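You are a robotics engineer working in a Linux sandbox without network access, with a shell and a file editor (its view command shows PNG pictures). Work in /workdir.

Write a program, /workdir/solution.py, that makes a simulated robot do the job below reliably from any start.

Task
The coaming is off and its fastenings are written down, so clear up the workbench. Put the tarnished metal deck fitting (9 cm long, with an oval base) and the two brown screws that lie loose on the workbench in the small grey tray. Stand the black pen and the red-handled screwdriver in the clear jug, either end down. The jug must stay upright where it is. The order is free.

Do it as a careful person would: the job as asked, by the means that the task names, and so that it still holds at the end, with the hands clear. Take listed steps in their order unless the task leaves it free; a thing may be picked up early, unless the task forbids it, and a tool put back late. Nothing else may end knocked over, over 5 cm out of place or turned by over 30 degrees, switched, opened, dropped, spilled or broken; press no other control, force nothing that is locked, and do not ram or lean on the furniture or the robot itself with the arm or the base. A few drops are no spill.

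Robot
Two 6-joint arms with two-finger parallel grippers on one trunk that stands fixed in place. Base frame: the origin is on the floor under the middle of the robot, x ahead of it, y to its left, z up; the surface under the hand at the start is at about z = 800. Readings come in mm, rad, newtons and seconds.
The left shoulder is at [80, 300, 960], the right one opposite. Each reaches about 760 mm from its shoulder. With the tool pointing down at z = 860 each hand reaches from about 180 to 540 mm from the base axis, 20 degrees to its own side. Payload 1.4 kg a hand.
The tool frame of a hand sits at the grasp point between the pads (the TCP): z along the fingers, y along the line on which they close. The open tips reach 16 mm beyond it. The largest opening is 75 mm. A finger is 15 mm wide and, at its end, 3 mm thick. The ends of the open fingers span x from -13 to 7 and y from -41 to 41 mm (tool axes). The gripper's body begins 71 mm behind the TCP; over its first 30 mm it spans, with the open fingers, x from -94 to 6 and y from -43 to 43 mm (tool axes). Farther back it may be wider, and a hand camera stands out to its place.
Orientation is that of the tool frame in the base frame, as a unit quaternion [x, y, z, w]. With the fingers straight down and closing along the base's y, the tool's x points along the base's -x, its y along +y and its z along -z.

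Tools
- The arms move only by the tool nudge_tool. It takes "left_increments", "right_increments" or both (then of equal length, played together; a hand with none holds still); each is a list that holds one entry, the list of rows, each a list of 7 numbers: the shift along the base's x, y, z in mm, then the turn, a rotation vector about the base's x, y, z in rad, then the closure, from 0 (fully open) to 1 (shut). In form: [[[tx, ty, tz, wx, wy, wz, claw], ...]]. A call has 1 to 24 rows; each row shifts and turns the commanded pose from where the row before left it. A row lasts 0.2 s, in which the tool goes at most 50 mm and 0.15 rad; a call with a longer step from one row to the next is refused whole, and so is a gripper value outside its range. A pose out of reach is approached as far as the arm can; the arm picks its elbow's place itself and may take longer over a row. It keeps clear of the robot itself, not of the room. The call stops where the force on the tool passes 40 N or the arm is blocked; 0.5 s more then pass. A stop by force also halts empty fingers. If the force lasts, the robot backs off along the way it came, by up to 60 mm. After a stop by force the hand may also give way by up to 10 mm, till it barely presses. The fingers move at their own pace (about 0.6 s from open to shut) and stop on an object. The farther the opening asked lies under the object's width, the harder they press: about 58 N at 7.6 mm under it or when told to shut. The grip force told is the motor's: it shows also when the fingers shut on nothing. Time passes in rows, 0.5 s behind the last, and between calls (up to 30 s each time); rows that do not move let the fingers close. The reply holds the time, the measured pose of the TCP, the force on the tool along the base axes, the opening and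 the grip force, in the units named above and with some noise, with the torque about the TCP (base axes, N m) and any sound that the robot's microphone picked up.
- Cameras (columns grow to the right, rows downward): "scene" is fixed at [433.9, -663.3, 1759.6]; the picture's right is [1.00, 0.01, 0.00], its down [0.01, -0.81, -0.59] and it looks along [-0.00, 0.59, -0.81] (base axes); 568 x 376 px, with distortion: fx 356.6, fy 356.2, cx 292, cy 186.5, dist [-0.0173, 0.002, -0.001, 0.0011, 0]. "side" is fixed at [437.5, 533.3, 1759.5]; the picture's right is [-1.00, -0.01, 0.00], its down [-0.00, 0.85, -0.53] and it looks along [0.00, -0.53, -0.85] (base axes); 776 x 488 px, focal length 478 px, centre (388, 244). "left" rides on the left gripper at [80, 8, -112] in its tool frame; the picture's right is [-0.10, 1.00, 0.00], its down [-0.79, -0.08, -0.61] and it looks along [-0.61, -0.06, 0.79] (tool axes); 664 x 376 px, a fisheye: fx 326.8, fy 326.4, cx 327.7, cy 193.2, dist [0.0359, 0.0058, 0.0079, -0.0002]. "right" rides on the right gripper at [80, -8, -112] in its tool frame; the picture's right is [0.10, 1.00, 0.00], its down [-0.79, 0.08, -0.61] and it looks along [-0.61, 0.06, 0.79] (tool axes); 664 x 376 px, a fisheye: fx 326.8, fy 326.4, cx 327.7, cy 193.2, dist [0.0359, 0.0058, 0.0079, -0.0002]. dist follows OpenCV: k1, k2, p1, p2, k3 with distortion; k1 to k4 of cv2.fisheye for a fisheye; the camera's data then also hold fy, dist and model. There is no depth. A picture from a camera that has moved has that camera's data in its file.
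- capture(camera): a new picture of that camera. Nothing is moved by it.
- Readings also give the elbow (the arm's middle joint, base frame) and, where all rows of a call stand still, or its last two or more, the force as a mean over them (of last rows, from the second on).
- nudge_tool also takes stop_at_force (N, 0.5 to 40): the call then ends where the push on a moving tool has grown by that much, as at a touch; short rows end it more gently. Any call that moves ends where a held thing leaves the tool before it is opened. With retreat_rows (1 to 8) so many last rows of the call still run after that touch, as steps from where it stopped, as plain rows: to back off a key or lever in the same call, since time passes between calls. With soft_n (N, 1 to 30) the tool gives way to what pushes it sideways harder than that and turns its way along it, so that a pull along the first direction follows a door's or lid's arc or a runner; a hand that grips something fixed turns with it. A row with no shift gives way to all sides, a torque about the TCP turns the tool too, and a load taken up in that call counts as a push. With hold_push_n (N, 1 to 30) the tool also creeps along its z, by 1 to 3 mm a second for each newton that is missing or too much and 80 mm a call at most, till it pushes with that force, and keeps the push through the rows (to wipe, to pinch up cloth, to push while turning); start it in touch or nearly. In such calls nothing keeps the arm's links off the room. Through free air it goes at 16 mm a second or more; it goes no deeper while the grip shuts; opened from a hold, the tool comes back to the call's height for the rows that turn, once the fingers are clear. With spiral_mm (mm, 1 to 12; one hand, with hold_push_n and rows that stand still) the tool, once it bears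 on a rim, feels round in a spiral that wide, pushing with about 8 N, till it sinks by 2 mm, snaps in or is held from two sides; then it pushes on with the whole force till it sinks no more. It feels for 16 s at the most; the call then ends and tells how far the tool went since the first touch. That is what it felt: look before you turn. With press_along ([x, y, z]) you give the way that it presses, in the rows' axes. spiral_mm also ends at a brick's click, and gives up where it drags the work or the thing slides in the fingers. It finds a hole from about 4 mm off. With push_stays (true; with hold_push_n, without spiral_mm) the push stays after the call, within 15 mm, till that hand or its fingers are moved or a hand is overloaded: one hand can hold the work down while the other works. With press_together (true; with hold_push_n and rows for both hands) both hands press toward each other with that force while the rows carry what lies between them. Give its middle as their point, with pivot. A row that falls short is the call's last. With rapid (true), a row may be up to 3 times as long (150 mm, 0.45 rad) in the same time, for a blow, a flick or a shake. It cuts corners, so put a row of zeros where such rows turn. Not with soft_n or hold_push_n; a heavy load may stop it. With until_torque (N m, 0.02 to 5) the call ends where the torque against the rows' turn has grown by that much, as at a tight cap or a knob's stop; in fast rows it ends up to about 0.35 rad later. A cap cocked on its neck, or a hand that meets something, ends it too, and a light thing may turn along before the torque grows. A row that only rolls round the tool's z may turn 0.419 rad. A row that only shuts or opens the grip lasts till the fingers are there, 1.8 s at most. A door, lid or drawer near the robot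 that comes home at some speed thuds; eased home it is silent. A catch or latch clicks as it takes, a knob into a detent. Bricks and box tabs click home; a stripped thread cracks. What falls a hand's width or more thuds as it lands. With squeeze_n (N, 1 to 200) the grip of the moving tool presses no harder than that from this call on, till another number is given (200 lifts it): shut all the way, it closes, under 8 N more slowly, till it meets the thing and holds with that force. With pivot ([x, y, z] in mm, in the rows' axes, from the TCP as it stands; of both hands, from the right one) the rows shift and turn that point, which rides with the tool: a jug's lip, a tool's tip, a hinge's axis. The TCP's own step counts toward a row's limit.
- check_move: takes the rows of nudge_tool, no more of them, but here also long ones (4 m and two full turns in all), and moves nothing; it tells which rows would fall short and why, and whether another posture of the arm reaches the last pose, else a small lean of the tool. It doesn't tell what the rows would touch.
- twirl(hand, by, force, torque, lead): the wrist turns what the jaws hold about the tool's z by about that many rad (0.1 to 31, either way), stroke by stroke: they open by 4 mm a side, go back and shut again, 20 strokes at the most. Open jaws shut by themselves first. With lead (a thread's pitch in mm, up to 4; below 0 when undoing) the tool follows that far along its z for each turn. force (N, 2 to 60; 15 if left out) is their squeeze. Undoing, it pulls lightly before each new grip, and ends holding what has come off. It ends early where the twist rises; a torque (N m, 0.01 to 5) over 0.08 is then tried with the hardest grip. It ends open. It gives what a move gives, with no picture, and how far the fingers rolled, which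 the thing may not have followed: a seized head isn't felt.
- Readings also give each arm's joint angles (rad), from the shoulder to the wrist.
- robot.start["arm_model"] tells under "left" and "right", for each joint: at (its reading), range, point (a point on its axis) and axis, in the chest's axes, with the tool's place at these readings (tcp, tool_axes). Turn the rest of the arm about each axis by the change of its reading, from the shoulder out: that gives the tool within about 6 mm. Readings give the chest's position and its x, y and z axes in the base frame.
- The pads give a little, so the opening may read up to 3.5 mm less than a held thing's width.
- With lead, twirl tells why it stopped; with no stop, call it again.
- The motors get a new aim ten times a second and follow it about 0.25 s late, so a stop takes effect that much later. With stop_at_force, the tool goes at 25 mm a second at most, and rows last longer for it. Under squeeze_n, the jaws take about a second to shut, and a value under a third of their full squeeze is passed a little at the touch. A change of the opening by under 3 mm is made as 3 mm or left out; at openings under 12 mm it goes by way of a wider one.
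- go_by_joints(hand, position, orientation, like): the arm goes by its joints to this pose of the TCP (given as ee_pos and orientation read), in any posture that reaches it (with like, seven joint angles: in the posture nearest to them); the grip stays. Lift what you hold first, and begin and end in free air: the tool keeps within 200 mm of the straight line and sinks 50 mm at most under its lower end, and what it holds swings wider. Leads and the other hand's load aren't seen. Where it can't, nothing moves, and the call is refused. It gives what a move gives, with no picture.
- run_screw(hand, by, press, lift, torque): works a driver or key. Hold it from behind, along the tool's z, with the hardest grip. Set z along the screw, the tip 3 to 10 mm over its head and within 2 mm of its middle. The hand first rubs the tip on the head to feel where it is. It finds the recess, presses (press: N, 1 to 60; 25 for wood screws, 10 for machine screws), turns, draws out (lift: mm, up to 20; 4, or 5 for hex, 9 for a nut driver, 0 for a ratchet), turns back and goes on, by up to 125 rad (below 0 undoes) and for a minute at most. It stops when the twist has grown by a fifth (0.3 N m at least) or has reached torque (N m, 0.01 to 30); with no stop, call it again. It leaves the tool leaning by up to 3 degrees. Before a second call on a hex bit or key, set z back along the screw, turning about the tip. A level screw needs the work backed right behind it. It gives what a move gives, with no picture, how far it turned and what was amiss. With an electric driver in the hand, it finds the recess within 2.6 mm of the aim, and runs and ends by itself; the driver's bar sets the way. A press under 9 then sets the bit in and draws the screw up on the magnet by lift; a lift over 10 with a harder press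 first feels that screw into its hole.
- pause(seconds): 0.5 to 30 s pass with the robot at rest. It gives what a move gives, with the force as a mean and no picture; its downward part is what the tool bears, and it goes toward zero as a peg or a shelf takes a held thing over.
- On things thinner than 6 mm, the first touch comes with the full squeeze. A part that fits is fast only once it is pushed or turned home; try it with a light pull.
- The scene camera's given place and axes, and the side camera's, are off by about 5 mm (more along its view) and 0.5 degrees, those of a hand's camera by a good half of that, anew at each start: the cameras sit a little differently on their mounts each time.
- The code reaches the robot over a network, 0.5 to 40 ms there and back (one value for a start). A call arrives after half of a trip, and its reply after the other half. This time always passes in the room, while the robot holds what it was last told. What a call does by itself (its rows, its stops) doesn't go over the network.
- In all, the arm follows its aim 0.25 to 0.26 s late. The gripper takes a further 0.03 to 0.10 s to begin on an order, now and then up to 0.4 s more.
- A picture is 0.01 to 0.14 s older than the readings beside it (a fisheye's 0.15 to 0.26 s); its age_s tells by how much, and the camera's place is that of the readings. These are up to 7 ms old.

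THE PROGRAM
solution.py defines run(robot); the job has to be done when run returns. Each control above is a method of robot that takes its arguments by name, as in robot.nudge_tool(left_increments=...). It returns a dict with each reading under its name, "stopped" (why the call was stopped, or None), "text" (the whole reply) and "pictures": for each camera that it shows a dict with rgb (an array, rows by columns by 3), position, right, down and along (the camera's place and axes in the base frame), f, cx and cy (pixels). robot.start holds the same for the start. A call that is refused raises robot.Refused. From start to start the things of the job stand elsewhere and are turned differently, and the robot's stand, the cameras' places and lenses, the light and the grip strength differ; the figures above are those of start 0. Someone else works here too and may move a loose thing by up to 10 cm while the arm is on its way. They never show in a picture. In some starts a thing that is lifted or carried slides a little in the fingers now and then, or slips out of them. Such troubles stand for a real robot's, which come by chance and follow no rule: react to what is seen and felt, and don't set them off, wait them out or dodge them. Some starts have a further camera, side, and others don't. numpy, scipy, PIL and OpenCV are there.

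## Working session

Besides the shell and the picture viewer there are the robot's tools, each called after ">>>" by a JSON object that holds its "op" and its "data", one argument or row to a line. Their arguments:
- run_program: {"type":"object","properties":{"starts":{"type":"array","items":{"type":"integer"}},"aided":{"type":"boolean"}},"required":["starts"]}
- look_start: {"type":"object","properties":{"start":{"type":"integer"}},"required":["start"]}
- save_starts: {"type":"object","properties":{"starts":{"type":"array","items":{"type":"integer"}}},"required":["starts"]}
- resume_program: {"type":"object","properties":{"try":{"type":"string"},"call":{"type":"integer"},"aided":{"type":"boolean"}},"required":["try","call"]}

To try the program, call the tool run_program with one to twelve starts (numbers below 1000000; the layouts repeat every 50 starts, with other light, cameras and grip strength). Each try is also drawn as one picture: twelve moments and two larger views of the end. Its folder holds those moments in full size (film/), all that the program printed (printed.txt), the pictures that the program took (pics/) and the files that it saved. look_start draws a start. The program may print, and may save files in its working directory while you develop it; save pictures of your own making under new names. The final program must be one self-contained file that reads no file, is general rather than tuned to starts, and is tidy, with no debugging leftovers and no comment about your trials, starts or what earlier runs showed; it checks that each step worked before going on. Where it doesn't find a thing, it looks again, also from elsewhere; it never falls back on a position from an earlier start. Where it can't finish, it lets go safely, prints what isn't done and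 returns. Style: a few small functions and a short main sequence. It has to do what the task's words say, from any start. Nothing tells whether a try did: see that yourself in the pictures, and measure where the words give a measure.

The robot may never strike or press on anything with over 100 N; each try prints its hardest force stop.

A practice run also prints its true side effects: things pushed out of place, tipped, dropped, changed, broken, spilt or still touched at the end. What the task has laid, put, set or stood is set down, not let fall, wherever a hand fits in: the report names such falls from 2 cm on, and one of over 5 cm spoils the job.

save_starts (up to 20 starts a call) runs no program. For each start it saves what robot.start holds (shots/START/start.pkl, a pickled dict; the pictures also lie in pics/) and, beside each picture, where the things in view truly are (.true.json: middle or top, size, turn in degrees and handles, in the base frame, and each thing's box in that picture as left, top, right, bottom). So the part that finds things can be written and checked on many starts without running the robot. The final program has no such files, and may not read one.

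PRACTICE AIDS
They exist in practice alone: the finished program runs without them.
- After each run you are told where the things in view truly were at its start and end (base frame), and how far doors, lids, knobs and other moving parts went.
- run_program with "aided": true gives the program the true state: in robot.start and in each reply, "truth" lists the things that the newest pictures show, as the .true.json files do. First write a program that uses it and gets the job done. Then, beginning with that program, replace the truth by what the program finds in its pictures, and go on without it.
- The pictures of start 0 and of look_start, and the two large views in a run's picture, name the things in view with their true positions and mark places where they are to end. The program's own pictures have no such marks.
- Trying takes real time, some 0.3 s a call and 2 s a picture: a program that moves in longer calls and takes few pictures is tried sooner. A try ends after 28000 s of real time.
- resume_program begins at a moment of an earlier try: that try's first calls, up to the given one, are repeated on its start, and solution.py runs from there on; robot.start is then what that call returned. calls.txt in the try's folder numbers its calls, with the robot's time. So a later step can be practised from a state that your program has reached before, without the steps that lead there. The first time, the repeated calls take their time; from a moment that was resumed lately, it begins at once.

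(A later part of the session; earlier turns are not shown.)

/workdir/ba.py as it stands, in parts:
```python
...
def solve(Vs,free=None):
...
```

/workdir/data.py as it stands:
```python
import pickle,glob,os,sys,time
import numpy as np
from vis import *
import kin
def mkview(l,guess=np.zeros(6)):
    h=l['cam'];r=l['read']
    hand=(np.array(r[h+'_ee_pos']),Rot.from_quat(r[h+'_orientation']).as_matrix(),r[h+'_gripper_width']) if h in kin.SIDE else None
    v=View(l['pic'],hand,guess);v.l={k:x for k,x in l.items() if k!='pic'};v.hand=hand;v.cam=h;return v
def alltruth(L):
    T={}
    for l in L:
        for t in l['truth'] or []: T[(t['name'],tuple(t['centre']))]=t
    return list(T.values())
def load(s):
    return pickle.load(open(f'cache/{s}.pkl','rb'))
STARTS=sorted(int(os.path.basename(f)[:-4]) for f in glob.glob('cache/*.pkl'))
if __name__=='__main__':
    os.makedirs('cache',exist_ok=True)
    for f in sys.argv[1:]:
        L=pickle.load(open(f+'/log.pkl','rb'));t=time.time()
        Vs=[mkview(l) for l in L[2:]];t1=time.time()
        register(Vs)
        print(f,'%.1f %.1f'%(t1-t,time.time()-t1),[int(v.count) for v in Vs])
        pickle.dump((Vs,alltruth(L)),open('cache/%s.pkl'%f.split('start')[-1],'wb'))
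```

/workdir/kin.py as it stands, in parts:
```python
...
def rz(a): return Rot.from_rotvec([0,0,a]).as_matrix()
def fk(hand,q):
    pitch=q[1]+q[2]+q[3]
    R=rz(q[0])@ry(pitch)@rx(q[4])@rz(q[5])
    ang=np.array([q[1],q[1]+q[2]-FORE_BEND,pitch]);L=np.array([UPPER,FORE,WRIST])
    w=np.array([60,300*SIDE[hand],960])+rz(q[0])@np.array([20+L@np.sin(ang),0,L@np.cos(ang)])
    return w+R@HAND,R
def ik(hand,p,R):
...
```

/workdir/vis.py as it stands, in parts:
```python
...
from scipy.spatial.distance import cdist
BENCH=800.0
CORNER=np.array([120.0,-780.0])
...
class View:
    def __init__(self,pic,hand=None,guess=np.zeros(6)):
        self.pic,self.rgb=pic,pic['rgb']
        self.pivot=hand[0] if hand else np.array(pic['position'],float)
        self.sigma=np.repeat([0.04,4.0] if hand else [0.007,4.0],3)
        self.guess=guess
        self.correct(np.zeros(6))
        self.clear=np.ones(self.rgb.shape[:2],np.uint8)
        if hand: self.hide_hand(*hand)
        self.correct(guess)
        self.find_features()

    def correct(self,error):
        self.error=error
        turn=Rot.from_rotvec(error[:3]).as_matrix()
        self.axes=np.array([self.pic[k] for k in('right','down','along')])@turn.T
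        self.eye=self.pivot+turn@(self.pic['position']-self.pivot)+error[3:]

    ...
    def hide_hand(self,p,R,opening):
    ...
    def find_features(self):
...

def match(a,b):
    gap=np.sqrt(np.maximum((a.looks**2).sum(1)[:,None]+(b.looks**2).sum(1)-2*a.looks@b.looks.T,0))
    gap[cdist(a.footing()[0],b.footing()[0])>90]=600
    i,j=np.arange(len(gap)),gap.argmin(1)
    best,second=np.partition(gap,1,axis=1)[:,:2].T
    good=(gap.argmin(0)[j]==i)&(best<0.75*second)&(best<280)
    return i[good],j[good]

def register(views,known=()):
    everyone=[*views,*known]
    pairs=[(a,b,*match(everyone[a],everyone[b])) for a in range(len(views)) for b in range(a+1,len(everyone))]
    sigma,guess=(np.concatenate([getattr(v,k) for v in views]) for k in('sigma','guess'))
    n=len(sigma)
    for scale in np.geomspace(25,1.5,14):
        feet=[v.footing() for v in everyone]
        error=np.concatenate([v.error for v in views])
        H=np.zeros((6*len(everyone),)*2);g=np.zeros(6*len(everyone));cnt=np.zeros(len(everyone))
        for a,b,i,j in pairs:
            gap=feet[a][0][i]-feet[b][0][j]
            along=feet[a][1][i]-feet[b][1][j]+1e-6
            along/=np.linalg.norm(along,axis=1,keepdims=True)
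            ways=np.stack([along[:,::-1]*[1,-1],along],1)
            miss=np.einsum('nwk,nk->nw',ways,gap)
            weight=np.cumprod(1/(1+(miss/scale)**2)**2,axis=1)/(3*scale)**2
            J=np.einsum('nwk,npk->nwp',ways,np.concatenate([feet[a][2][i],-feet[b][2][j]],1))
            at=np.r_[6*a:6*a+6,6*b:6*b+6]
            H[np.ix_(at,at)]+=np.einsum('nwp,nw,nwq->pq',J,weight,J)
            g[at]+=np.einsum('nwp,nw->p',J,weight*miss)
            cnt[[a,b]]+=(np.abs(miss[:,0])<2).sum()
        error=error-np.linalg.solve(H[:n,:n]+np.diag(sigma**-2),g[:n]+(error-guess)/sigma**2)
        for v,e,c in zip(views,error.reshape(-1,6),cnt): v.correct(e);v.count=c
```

View /workdir/v/a.png

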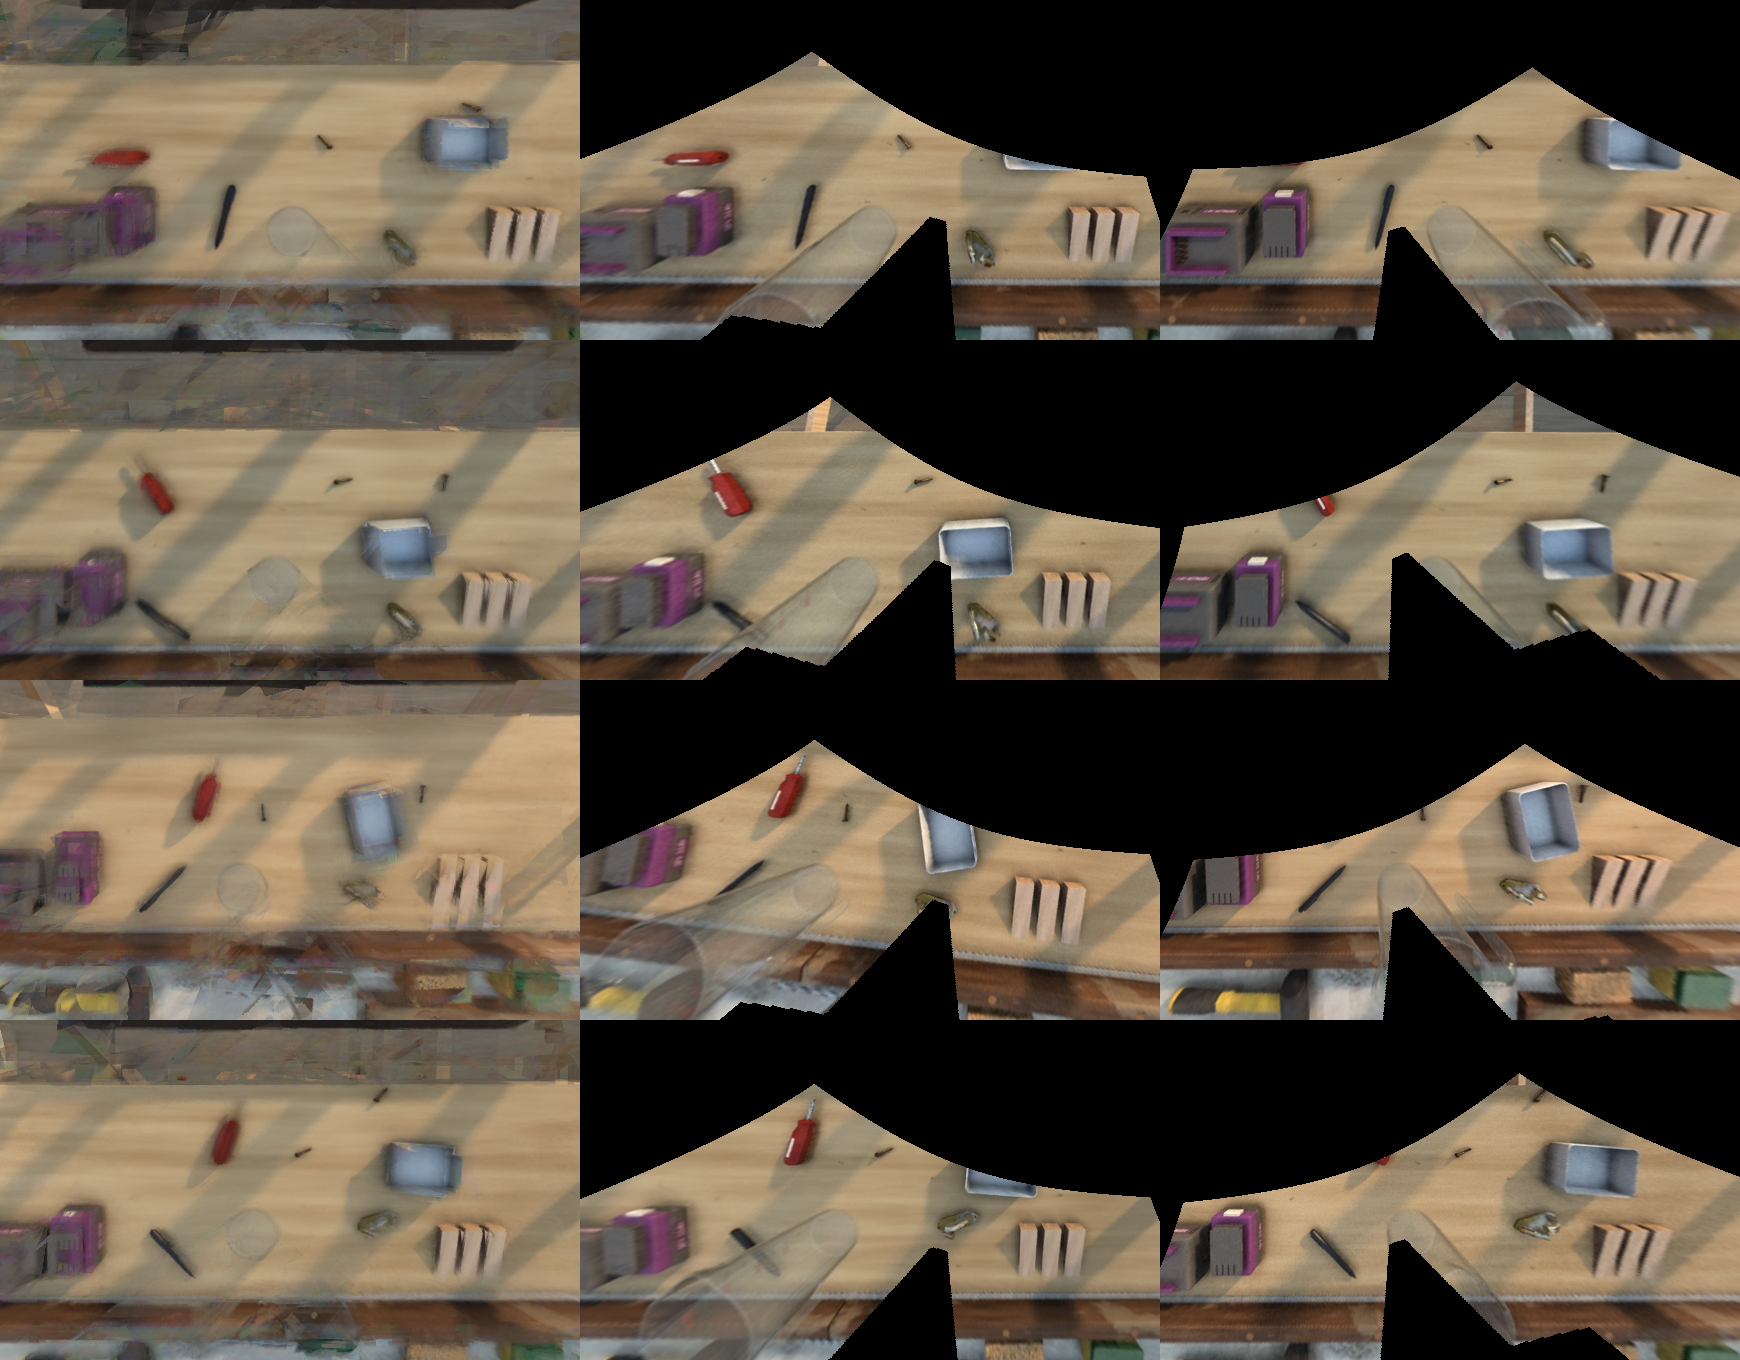

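```bash
cd /workdir; python3 - <<'E'
from data import *
np.set_printoptions(linewidth=200,suppress=True)
Vs,T=load(62)
for v in Vs[:5]: print(np.round(np.degrees(v.error[:3]),1),np.round(v.error[3:],1),v.count)
for k in range(2):
  for v in Vs: v.find_features()
  register(Vs)
  for v in Vs[:5]: print(k,np.round(np.degrees(v.error[:3]),1),np.round(v.error[3:],1),v.count)
import vis,re
src=open('vis.py').read().replace('>90]','>150]').replace('geomspace(25,1.5,14)','geomspace(80,1.5,20)')
exec(src,vis.__dict__)
for v in Vs: v.correct(np.zeros(6));v.find_features()
vis.register(Vs)
for v in Vs[:5]: print('wide',np.round(np.degrees(v.error[:3]),1),np.round(v.error[3:],1),v.count)
E
```

```text
[-3.   0.1  1.4] [ 1.9 -2.4  1.5] 51.0
[-0.4  1.2  1.4] [-0.1 -0.4  0.6] 106.0
[2.6 1.6 3.4] [-1.6  1.7 -1. ] 65.0
[-0.1 -0.3  3.5] [ 1.1  0.8 -1. ] 69.0
[-1.9 -1.8  0.7] [-0.4  0.6  0.5] 23.0
0 [-3.5  2.2  2.6] [ 2.  -2.8  1.6] 110.0
0 [-0.6  2.5  3. ] [-1.7 -0.8  0.5] 188.0
0 [2.5 2.5 4.3] [-3.3  3.9 -1.9] 119.0
0 [-0.6  0.6  4.1] [-0.2  1.1 -0.6] 108.0
0 [-3.  -1.5  4.3] [1.8 0.  0.9] 59.0
1 [-3.5  3.7  3.7] [ 1.3 -1.5  1.7] 142.0
1 [-1.1  3.3  4.1] [-1.9 -0.3 -1.3] 216.0
1 [1.8 2.8 5.1] [-3.6  5.3 -3.1] 159.0
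1 [-1.2  1.2  4.7] [-0.6  1.2 -1.8] 122.0
1 [-3.4 -0.1  5. ] [ 2.6 -0.7  1.7] 81.0
wide [-3.4  1.2  2.3] [ 0.7 -1.8  2.2] 86.0
wide [-0.5  2.   2.1] [ 0.2 -0.6  0.1] 143.0
wide [2.9 2.5 3.6] [-1.6  2.6 -2. ] 90.0
wide [-0.3 -0.1  3.4] [ 0.7  1.5 -0.9] 97.0
wide [-2.9 -1.3  4.3] [ 0.9 -0.2  0.7] 45.0
```

```bash
cd /workdir; python3 - <<'E'
s=open('vis.py').read()
s=s.replace("""    def __init__(self,pic,hand=None,guess=np.zeros(6)):
        self.pic,self.rgb=pic,pic['rgb']
        self.pivot=hand[0] if hand else np.array(pic['position'],float)
        self.sigma=np.repeat([0.04,4.0] if hand else [0.007,4.0],3)
        self.guess=guess
        self.correct(np.zeros(6))
        self.clear=np.ones(self.rgb.shape[:2],np.uint8)
        if hand: self.hide_hand(*hand)
        self.correct(guess)
        self.find_features()
""","""    def __init__(self,pic,posture=None,opening=0,known=()):
        self.pic,self.rgb,self.posture=pic,pic['rgb'],posture
        self.pivot=fk(*posture)[0] if posture else np.array(pic['position'],float)
        self.correct(np.zeros(6))
        self.clear=np.ones(self.rgb.shape[:2],np.uint8)
        if posture:
            self.hide_hand(*fk(*posture),opening)
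            self.correct(expected_error(posture,known))
        self.find_features()
""")
s=s.replace("def match(a,b):","""def error_covariance(postures):
    def modes(hand,q):
        R=fk(hand,q)[1]
        turns=np.c_[[0,0,0.014],0.04*rz(q[0])[:,1],0.03*(R@rz(-q[5]))[:,0],0.045*R[:,2]]
        return block_diag(turns,2.5*rz(q[0]))
    shared=[p and modes(*p) for p in postures]
    K=block_diag(*[np.diag(np.repeat([0.006,1.0] if p else [0.007,4.0],3)**2) for p in postures])
    for (i,a),(j,b) in product(enumerate(postures),repeat=2):
        if a and b and a[0]==b[0]:
            near=np.exp(-2*np.sum((a[1]-b[1])**2))
            K[6*i:6*i+6,6*j:6*j+6]+=shared[i]@shared[j].T+near*np.diag(np.repeat([0.01,2.5],3)**2)
    return K

def expected_error(posture,views):
    views=[v for v in views if v.posture and v.posture[0]==posture[0]]
    if not views: return np.zeros(6)
    K=error_covariance([posture]+[v.posture for v in views])
    return K[:6,6:]@np.linalg.solve(K[6:,6:],np.concatenate([v.error for v in views]))

def match(a,b):""")
s=s.replace("""    sigma,guess=(np.concatenate([getattr(v,k) for v in views]) for k in('sigma','guess'))
    n=len(sigma)
""","""    prior=np.linalg.inv(error_covariance([v.posture for v in everyone]))
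    n=6*len(views)
""")
s=s.replace("error=np.concatenate([v.error for v in views])\n        H=np.zeros((6*len(everyone),)*2);g=np.zeros(6*len(everyone))","error=np.concatenate([v.error for v in everyone])\n        H,g=prior.copy(),prior@error")
s=s.replace("error=error-np.linalg.solve(H[:n,:n]+np.diag(sigma**-2),g[:n]+(error-guess)/sigma**2)","error=error[:n]-np.linalg.solve(H[:n,:n],g[:n])")
s=s.replace("def match(a,b):","def match(a,b,window):").replace(">90]",">window]").replace("def register(views,known=()):","def register(views,known=(),window=60):").replace("everyone[b]))","everyone[b],window))").replace("geomspace(25,1.5,14)","geomspace(window/3,1.5,20)").replace("/(3*scale)**2","/(3+scale/3)**2")
s=s.replace("BENCH=800.0","from scipy.linalg import block_diag\nfrom itertools import product\nfrom kin import *\nBENCH=800.0")
open('vis.py','w').write(s)
s=open('data.py').read()
s=s.replace("def mkview(l,guess=np.zeros(6)):","def mkview(l,known=()):").replace("v=View(l['pic'],hand,guess)","v=View(l['pic'],(h,ik(h,*hand[:2])),hand[2],known) if hand else View(l['pic']);pass")
s=s.replace("        register(Vs)\n","        register(Vs,window=160);e1=np.array([v.error for v in Vs])\n        for v in Vs:v.find_features()\n        register(Vs);print(np.round(np.abs(np.array([v.error for v in Vs])-e1).max(0)*[57,57,57,1,1,1],1),end=' ')\n")
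open('data.py','w').write(s)
E
python3 data.py runs/007_*; python3 - <<'E'
from data import *
np.set_printoptions(linewidth=200,suppress=True)
for s in (62,53):
    Vs,T=load(s);print(s)
    for v in Vs[:10]:
        q=v.posture[1]
        print(v.cam,np.round(np.degrees(rz(-q[0])@v.error[:3]),1),np.round(rz(-q[0])@v.error[3:],1))
E
```

```text
[0.4 0.3 0.2 1.1 1.7 1.2] runs/007_start50 4.9 6.0 [262, 386, 276, 182, 150, 159, 336, 212, 277, 210, 175, 177]
[0.5 0.6 0.6 3.2 2.9 2.8] runs/007_start52 5.8 8.9 [334, 450, 375, 216, 159, 149, 331, 172, 450, 356, 165, 51]
[0.1 0.2 0.1 1.1 1.  1.3] runs/007_start53 3.9 6.6 [346, 399, 395, 179, 152, 141, 286, 146, 329, 259, 195, 149]
[0.2 0.4 0.1 1.4 0.9 1.3] runs/007_start54 4.5 6.7 [180, 295, 210, 166, 165, 150, 274, 157, 218, 178, 170, 91]
[0.2 0.5 0.2 1.1 1.3 2. ] runs/007_start56 4.3 5.2 [166, 231, 202, 157, 121, 111, 215, 130, 190, 172, 112, 73]
[0.2 1.1 0.4 1.3 1.1 3.1] runs/007_start58 4.1 5.5 [223, 305, 267, 177, 148, 140, 254, 179, 231, 170, 218, 144]
[0.4 0.8 0.3 1.1 1.9 3.5] runs/007_start61 4.4 7.1 [301, 363, 276, 228, 153, 176, 313, 206, 322, 250, 150, 102]
[0.3 1.6 0.5 1.6 1.7 2.7] runs/007_start62 5.5 7.7 [282, 394, 404, 222, 177, 230, 334, 243, 416, 359, 260, 123]
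[0.4 0.3 0.2 1.4 1.8 3.6] runs/007_start63 5.0 7.4 [265, 304, 257, 179, 136, 160, 313, 262, 401, 275, 158, 188]
[0.2 0.2 0.1 0.9 1.1 0.9] runs/007_start64 5.2 7.3 [325, 418, 358, 215, 156, 128, 234, 168, 307, 240, 253, 106]
[0.2 0.4 0.2 0.6 1.2 0.8] runs/007_start66 5.6 7.9 [291, 387, 350, 183, 118, 188, 275, 186, 354, 284, 153, 243]
[0.1 0.1 0.2 0.9 1.2 1.1] runs/007_start69 5.6 8.3 [332, 408, 406, 142, 141, 82, 280, 182, 310, 230, 261, 128]
62
left [-3.   7.7  6.6] [-6.1  1.5 -4.2]
left [-4.   5.7  6.6] [-5.6  4.5 -5.7]
left [-3.   5.2  7.3] [-6.7  5.7  0.1]
left [-2.4  4.7  6.9] [-2.4  0.5  0.6]
left [-2.2  4.9  7. ] [-1.6 -4.4 -0.4]
right [-1.3 -0.6 -1.8] [ 1.3 -2.  -3.2]
right [-0.9 -1.2 -1.9] [ 2.1 -0.4 -2.5]
right [-1.2 -1.5 -1.6] [ 2.5  1.8 -2.9]
right [-1.7 -1.6 -1.3] [ 3.8 -3.4 -2.6]
right [-1.9 -1.7 -1.3] [ 4.8 -5.1 -2.6]
53
left [-1.7 -1.7  1.4] [3.9 1.2 1.2]
left [-2.2 -2.   0.9] [ 3.2 -1.8 -0.9]
left [-2.2 -2.1  1.2] [ 4.8 -4.  -2. ]
left [-1.9 -2.5  1.1] [ 3.4 -2.2 -1. ]
left [-1.7 -2.6  1.1] [ 3.4  1.4 -0.7]
right [-2.   3.7 -2.6] [-4.2 -3.1 -1.4]
right [-0.6  2.8 -2.7] [-4.1 -0.8 -1.2]
right [-1.   2.4 -2.6] [-2.3 -2.6  1.8]
right [-1.3  2.6 -2.2] [-0.5  1.5  3.7]
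right [-2.   2.7 -2.2] [-2.3  2.8  3.7]
```

```bash
cd /workdir; ls; echo ------; cat kin.py
```

```text
ba.py
cache
cam.py
data.py
fitcam.py
kin.py
mont.py
ortho.py
pics
probe1.py
probe_base.py
runs
shots
solution.py
start0
stats.py
truth.py
v
vis.py
------
import numpy as np
from scipy.spatial.transform import Rotation as Rot
SIDE={'left':1,'right':-1}
UPPER,FORE,FORE_BEND,WRIST=264.0,252.2,0.2402,74.0
HAND=np.array([44.0,0.0,166.4])
LO=np.array([-2.4,-1.53,0.035,-1.535,-1.535,-2.059]);HI=np.array([2.4,2.059,3.054,1.535,1.535,2.059])
def rx(a): return Rot.from_rotvec([a,0,0]).as_matrix()
def ry(a): return Rot.from_rotvec([0,a,0]).as_matrix()
def rz(a): return Rot.from_rotvec([0,0,a]).as_matrix()
def fk(hand,q):
    pitch=q[1]+q[2]+q[3]
    R=rz(q[0])@ry(pitch)@rx(q[4])@rz(q[5])
    ang=np.array([q[1],q[1]+q[2]-FORE_BEND,pitch]);L=np.array([UPPER,FORE,WRIST])
    w=np.array([60,300*SIDE[hand],960])+rz(q[0])@np.array([20+L@np.sin(ang),0,L@np.cos(ang)])
    return w+R@HAND,R
def ik(hand,p,R):
    w=p-R@HAND-np.array([60,300*SIDE[hand],960])
    yaw=np.arctan2(w[1],w[0])
    M=rz(-yaw)@R
    pitch=np.arctan2(M[0,2],M[2,2])%(2*np.pi)
    swing=-np.arcsin(np.clip(M[1,2],-1,1))
    roll=np.arctan2(M[1,0],M[1,1])
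    r=np.hypot(w[0],w[1])-20-WRIST*np.sin(pitch);h=w[2]-WRIST*np.cos(pitch)
    c=(r*r+h*h-UPPER**2-FORE**2)/(2*UPPER*FORE)
    if abs(c)>=1: return None
    bend=np.arccos(c)
    sh=np.arctan2(r,h)-np.arctan2(FORE*np.sin(bend),UPPER+FORE*np.cos(bend))
    el=bend+FORE_BEND
    return np.array([yaw,sh,el,pitch-sh-el,swing,roll])
def read_q(hand,j):
    s=SIDE[hand]
    return np.array([-s*j[0],j[1],j[3],j[4],-s*(j[5]-np.pi/2),-s*j[6]])
def ok(q,m=0.05): return q is not None and np.all(q>LO+m) and np.all(q<HI-m)
def tool(yaw,tilt=0,lean=0):
    "yaw: heading of tool -x; tilt>0: fingers point along heading; lean about tool x"
    return rz(yaw)@ry(np.pi-tilt)@rx(lean)
```

```bash
cd /workdir; cat vis.py; echo ------; cat data.py; echo ------; cat probe_base.py; echo -----; cat probe1.py; echo ----; cat mont.py truth.py
```

```text
import numpy as np, cv2
from scipy.spatial.transform import Rotation as Rot
from scipy.spatial.distance import cdist
from scipy.linalg import block_diag
from itertools import product
from kin import *
BENCH=800.0
CORNER=np.array([120.0,-780.0])
SPAN=np.array([900.0,1560.0])

def grid(res,z,corner=CORNER,span=SPAN):
    x,y=np.meshgrid(*(np.arange(c,c+s,res) for c,s in zip(corner,span)),indexing='ij')
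    return np.stack([x,y,np.full(x.shape,z)],-1).astype(np.float32)

def blur(img,weight,sigma):
    w=weight.astype(np.float32); w=w[...,None] if img.ndim==3 else w
    return cv2.GaussianBlur(img*w,(0,0),sigma)/(cv2.GaussianBlur(w,(0,0),sigma).reshape(w.shape)+1e-6)

class View:
    def __init__(self,pic,posture=None,opening=0,known=()):
        self.pic,self.rgb,self.posture=pic,pic['rgb'],posture
        self.pivot=fk(*posture)[0] if posture else np.array(pic['position'],float)
        self.correct(np.zeros(6))
        self.clear=np.ones(self.rgb.shape[:2],np.uint8)
        if posture:
            self.hide_hand(*fk(*posture),opening)
            self.correct(expected_error(posture,known))
        self.find_features()

    def correct(self,error):
        self.error=error
        turn=Rot.from_rotvec(error[:3]).as_matrix()
        self.axes=np.array([self.pic[k] for k in('right','down','along')])@turn.T
        self.eye=self.pivot+turn@(self.pic['position']-self.pivot)+error[3:]

    def project(self,points):
        c=self.pic;k=c.get('dist',np.zeros(5))
        x,y,z=np.moveaxis((points-self.eye)@self.axes.T,-1,0)
        if c.get('model')=='fisheye':
            r=np.hypot(x,y)+1e-9;t=np.minimum(np.arctan2(r,z),1.6)
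            s=t*np.polyval([*k[3::-1],1],t*t)/r
            x,y=x*s,y*s
        else:
            x,y=np.clip([x,y]/np.maximum(z,1),-1.5,1.5);r2=x*x+y*y
            s=np.polyval([k[4],k[1],k[0],1],r2)
            x,y=x*s+2*k[2]*x*y+k[3]*(r2+2*x*x),y*s+k[2]*(r2+2*y*y)+2*k[3]*x*y
        return np.stack([c['f']*x+c['cx'],c.get('fy',c['f'])*y+c['cy']],-1).astype(np.float32)

    def hide_hand(self,p,R,opening):
        w=opening/2
        finger=[(7,17,3),(-7,17,3),(7,-5,7),(7,-52,21),(-60,-40,3),(7,-71,21)]
        parts=[[(x,s*y,z) for x,z,t in finger for y in(w,w+t)] for s in(1,-1)]
        parts.append([(x,y,z) for x in(7,-94) for y in(-45,-20,0,20,45) for z in(-50,-71)])
        for part in parts:
            cv2.fillConvexPoly(self.clear,cv2.convexHull(self.project(np.array(part)@R.T+p).round().astype(np.int32)),0)
        self.clear=cv2.erode(self.clear,np.ones((15,15)))

    def sample(self,points,image=None):
        at=self.project(points)
        return (cv2.remap(self.rgb if image is None else image,at,None,cv2.INTER_LINEAR),
                cv2.remap(self.clear.astype(np.float32),at,None,cv2.INTER_LINEAR)>0.99)

    def find_features(self):
        points=grid(1.5,BENCH)
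        rgb,seen=self.sample(points)
        shade=np.log(cv2.cvtColor(rgb,cv2.COLOR_RGB2GRAY)+np.float32(15))
        flat=np.clip(128+160*seen*(shade-blur(shade,seen,20)),0,255).astype(np.uint8)
        sift=cv2.SIFT_create(1500,contrastThreshold=0.012)
        keys=list({k.pt:k for k in sift.detect(flat,cv2.erode(seen.astype(np.uint8),np.ones((13,13))))}.values())
        for k in keys: k.angle=0
        keys,self.looks=sift.compute(flat,keys)
        self.rays=(np.array([[*(CORNER+1.5*np.array(k.pt[::-1])),BENCH] for k in keys])-self.eye)@self.axes.T

    def footing(self):
        rays=self.rays@self.axes
        slope=rays[:,:2]/-rays[:,2:]
        spots=self.eye[:2]+slope*(self.eye[2]-BENCH)
        lever=np.c_[spots,np.full(len(spots),BENCH)]-self.pivot
        moves=np.concatenate([np.cross(np.eye(3),lever[:,None]),np.tile(np.eye(3),(len(spots),1,1))],1)
        return spots,slope,moves[...,:2]+moves[...,2:]*slope[:,None]

def error_covariance(postures):
    def modes(hand,q):
        R=fk(hand,q)[1]
        turns=np.c_[[0,0,0.014],0.04*rz(q[0])[:,1],0.03*(R@rz(-q[5]))[:,0],0.045*R[:,2]]
        return block_diag(turns,2.5*rz(q[0]))
    shared=[p and modes(*p) for p in postures]
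    K=block_diag(*[np.diag(np.repeat([0.006,1.0] if p else [0.007,4.0],3)**2) for p in postures])
    for (i,a),(j,b) in product(enumerate(postures),repeat=2):
        if a and b and a[0]==b[0]:
            near=np.exp(-2*np.sum((a[1]-b[1])**2))
            K[6*i:6*i+6,6*j:6*j+6]+=shared[i]@shared[j].T+near*np.diag(np.repeat([0.01,2.5],3)**2)
    return K

def expected_error(posture,views):
    views=[v for v in views if v.posture and v.posture[0]==posture[0]]
    if not views: return np.zeros(6)
    K=error_covariance([posture]+[v.posture for v in views])
    return K[:6,6:]@np.linalg.solve(K[6:,6:],np.concatenate([v.error for v in views]))

def match(a,b,window):
    gap=np.sqrt(np.maximum((a.looks**2).sum(1)[:,None]+(b.looks**2).sum(1)-2*a.looks@b.looks.T,0))
    gap[cdist(a.footing()[0],b.footing()[0])>window]=600
    i,j=np.arange(len(gap)),gap.argmin(1)
    best,second=np.partition(gap,1,axis=1)[:,:2].T
    good=(gap.argmin(0)[j]==i)&(best<0.75*second)&(best<280)
    return i[good],j[good]

def register(views,known=(),window=60):
    everyone=[*views,*known]
    pairs=[(a,b,*match(everyone[a],everyone[b],window)) for a in range(len(views)) for b in range(a+1,len(everyone))]
    prior=np.linalg.inv(error_covariance([v.posture for v in everyone]))
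    n=6*len(views)
    for scale in np.geomspace(window/3,1.5,20):
        feet=[v.footing() for v in everyone]
        error=np.concatenate([v.error for v in everyone])
        H,g=prior.copy(),prior@error;cnt=np.zeros(len(everyone))
        for a,b,i,j in pairs:
            gap=feet[a][0][i]-feet[b][0][j]
            along=feet[a][1][i]-feet[b][1][j]+1e-6
            along/=np.linalg.norm(along,axis=1,keepdims=True)
            ways=np.stack([along[:,::-1]*[1,-1],along],1)
            miss=np.einsum('nwk,nk->nw',ways,gap)
            weight=np.cumprod(1/(1+(miss/scale)**2)**2,axis=1)/(3+scale/3)**2
            J=np.einsum('nwk,npk->nwp',ways,np.concatenate([feet[a][2][i],-feet[b][2][j]],1))
            at=np.r_[6*a:6*a+6,6*b:6*b+6]
            H[np.ix_(at,at)]+=np.einsum('nwp,nw,nwq->pq',J,weight,J)
            g[at]+=np.einsum('nwp,nw->p',J,weight*miss)
            cnt[[a,b]]+=(np.abs(miss[:,0])<2).sum()
        error=error[:n]-np.linalg.solve(H[:n,:n],g[:n])
        for v,e,c in zip(views,error.reshape(-1,6),cnt): v.correct(e);v.count=c
------
import pickle,glob,os,sys,time
import numpy as np
from vis import *
import kin
def mkview(l,known=()):
    h=l['cam'];r=l['read']
    hand=(np.array(r[h+'_ee_pos']),Rot.from_quat(r[h+'_orientation']).as_matrix(),r[h+'_gripper_width']) if h in kin.SIDE else None
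    v=View(l['pic'],(h,ik(h,*hand[:2])),hand[2],known) if hand else View(l['pic']);pass;v.l={k:x for k,x in l.items() if k!='pic'};v.hand=hand;v.cam=h;return v
def alltruth(L):
    T={}
    for l in L:
        for t in l['truth'] or []: T[(t['name'],tuple(t['centre']))]=t
    return list(T.values())
def load(s):
    return pickle.load(open(f'cache/{s}.pkl','rb'))
STARTS=sorted(int(os.path.basename(f)[:-4]) for f in glob.glob('cache/*.pkl'))
if __name__=='__main__':
    os.makedirs('cache',exist_ok=True)
    for f in sys.argv[1:]:
        L=pickle.load(open(f+'/log.pkl','rb'));t=time.time()
        Vs=[mkview(l) for l in L[2:]];t1=time.time()
        register(Vs,window=160);e1=np.array([v.error for v in Vs])
        for v in Vs:v.find_features()
        register(Vs);print(np.round(np.abs(np.array([v.error for v in Vs])-e1).max(0)*[57,57,57,1,1,1],1),end=' ')
        print(f,'%.1f %.1f'%(t1-t,time.time()-t1),[int(v.count) for v in Vs])
        pickle.dump((Vs,alltruth(L)),open('cache/%s.pkl'%f.split('start')[-1],'wb'))
------
import pickle
class Arm:
    def __init__(s,robot,hand,log):
        s.robot,s.hand,s.log=robot,hand,log
        s.take(robot.start); s.cp,s.cR=s.p.copy(),s.R.copy(); s.claw=0
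    def take(s,r):
        s.r=r;s.p=np.array(r[s.hand+'_ee_pos']);s.R=Rot.from_quat(r[s.hand+'_orientation']).as_matrix()
    def play(s,poses,claw=None,**kw):
        if claw is not None: s.claw=claw
        rows=[]
        for p,R in poses:
            rows.append([*map(float,p-s.cp),*map(float,Rot.from_matrix(R@s.cR.T).as_rotvec()),s.claw]);s.cp,s.cR=p,R
        for i in range(0,len(rows),24):
            r=s.robot.nudge_tool(**{s.hand+'_increments':[rows[i:i+24]]},**kw);s.take(r)
            if r['stopped']: print('STOP',r['stopped']);break
        print(s.hand,'t',r['time_s'],'cmd',np.round(s.cp),'err',np.round(s.p-s.cp,1),np.round(np.degrees(Rot.from_matrix(s.R@s.cR.T).as_rotvec()),1),'F',r[s.hand+'_ft_force'],'w',r[s.hand+'_gripper_width'],[k for k in r if 'reach' in k])
        return r
    def go(s,p,R,**kw):
        p=np.array(p,float);q0=ik(s.hand,s.cp,s.cR);q1=ik(s.hand,p,R)
        if not ok(q1,0.02): print('no ik',p,q1);return None
        n=int(max(np.linalg.norm(p-s.cp)/30,np.abs(q1-q0).max()/0.08,1))+1
        return s.play([fk(s.hand,q0+(q1-q0)*t) for t in np.linspace(0,1,n+1)[1:]],**kw)
    def line(s,p,step=20,**kw):
        p=np.array(p,float);n=int(np.linalg.norm(p-s.cp)/step)+1;p0=s.cp
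        return s.play([(p0+(p-p0)*t,s.cR) for t in np.linspace(0,1,n+1)[1:]],**kw)
    def snap(s,cam=None,tag=''):
        c=s.robot.capture(camera=cam or s.hand)
        s.log.append(dict(tag=tag,hand=s.hand,cam=cam or s.hand,pic=c['pictures'][cam or s.hand],truth=c.get('truth'),read={k:v for k,v in s.r.items() if k not in('pictures','truth','text')},cmd=(s.cp,s.cR)))
        return c
-----
def run(robot):
    global print
    print=lambda *a:None
    log=[];D=np.radians
    A={h:Arm(robot,h,log) for h in SIDE}
    for h,a in A.items():
        a.snap(tag='start');a.line(a.p+[0,0,100],claw=1);a.go([290,440*SIDE[h],1005],tool(0,0))
    for h,a in A.items():
        s=SIDE[h]
        for x,y,z,yaw,tilt in [(470,330,1005,-60,20),(450,170,1005,-15,14),(300,100,1005,-25,2),(270,290,1010,0,0),(290,440,1005,0,0)]:
            if a.go([x,y*s,z],tool(D(yaw*s),D(tilt))): robot.pause(seconds=.5);a.snap()
    A['left'].snap('scene');A['left'].snap('side')
    pickle.dump(log,open('log.pkl','wb'))
----
import sys,cv2,numpy as np
def mont(files,out,cols=3,w=None,labels=None):
    ims=[cv2.imread(f) if isinstance(f,str) else f for f in files]
    ims=[i for i in ims if i is not None]
    if w: ims=[cv2.resize(i,(w,int(i.shape[0]*w/i.shape[1])),interpolation=cv2.INTER_AREA if w<i.shape[1] else cv2.INTER_CUBIC) for i in ims]
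    H=max(i.shape[0] for i in ims);W=max(i.shape[1] for i in ims)
    rows=(len(ims)+cols-1)//cols
    M=np.zeros((rows*H,cols*W,3),np.uint8)
    for k,i in enumerate(ims):
        i=i.copy()
        if labels: cv2.putText(i,str(labels[k]),(4,16),0,0.55,(0,255,255),2)
        M[k//cols*H:k//cols*H+i.shape[0],k%cols*W:k%cols*W+i.shape[1]]=i
    cv2.imwrite(out,M)
import json,glob,pickle,sys
def truth(s):
    seen={}
    out=[]
    for f in sorted(glob.glob(f'shots/{s}/pics/*.true.json')):
        for t in json.load(open(f))['things']:
            k=(t['name'],tuple(t.get('centre',[])))
            if k not in seen:
                seen[k]=1; out.append(t)
    return out
if __name__=='__main__':
  for s in map(int,sys.argv[1:]):
    d=pickle.load(open(f'shots/{s}/start.pkl','rb'))
    print('==',s,list(d['pictures']),d['left_ee_pos'],d['right_ee_pos'],d['chest position'], 'scene',d['pictures']['scene']['position'],d['pictures']['scene']['rgb'].shape,d['pictures']['left']['rgb'].shape,d['pictures']['left']['f'])
    for t in sorted(truth(s),key=lambda t:t['name']):
        if any(k in t['name'] for k in ['cord','plug','button']): continue
        print('   ',t['name'],t.get('centre'),t.get('size'),t.get('yaw'),t.get('tilt'),t.get('foot_top_z'),t.get('handles',''))
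```

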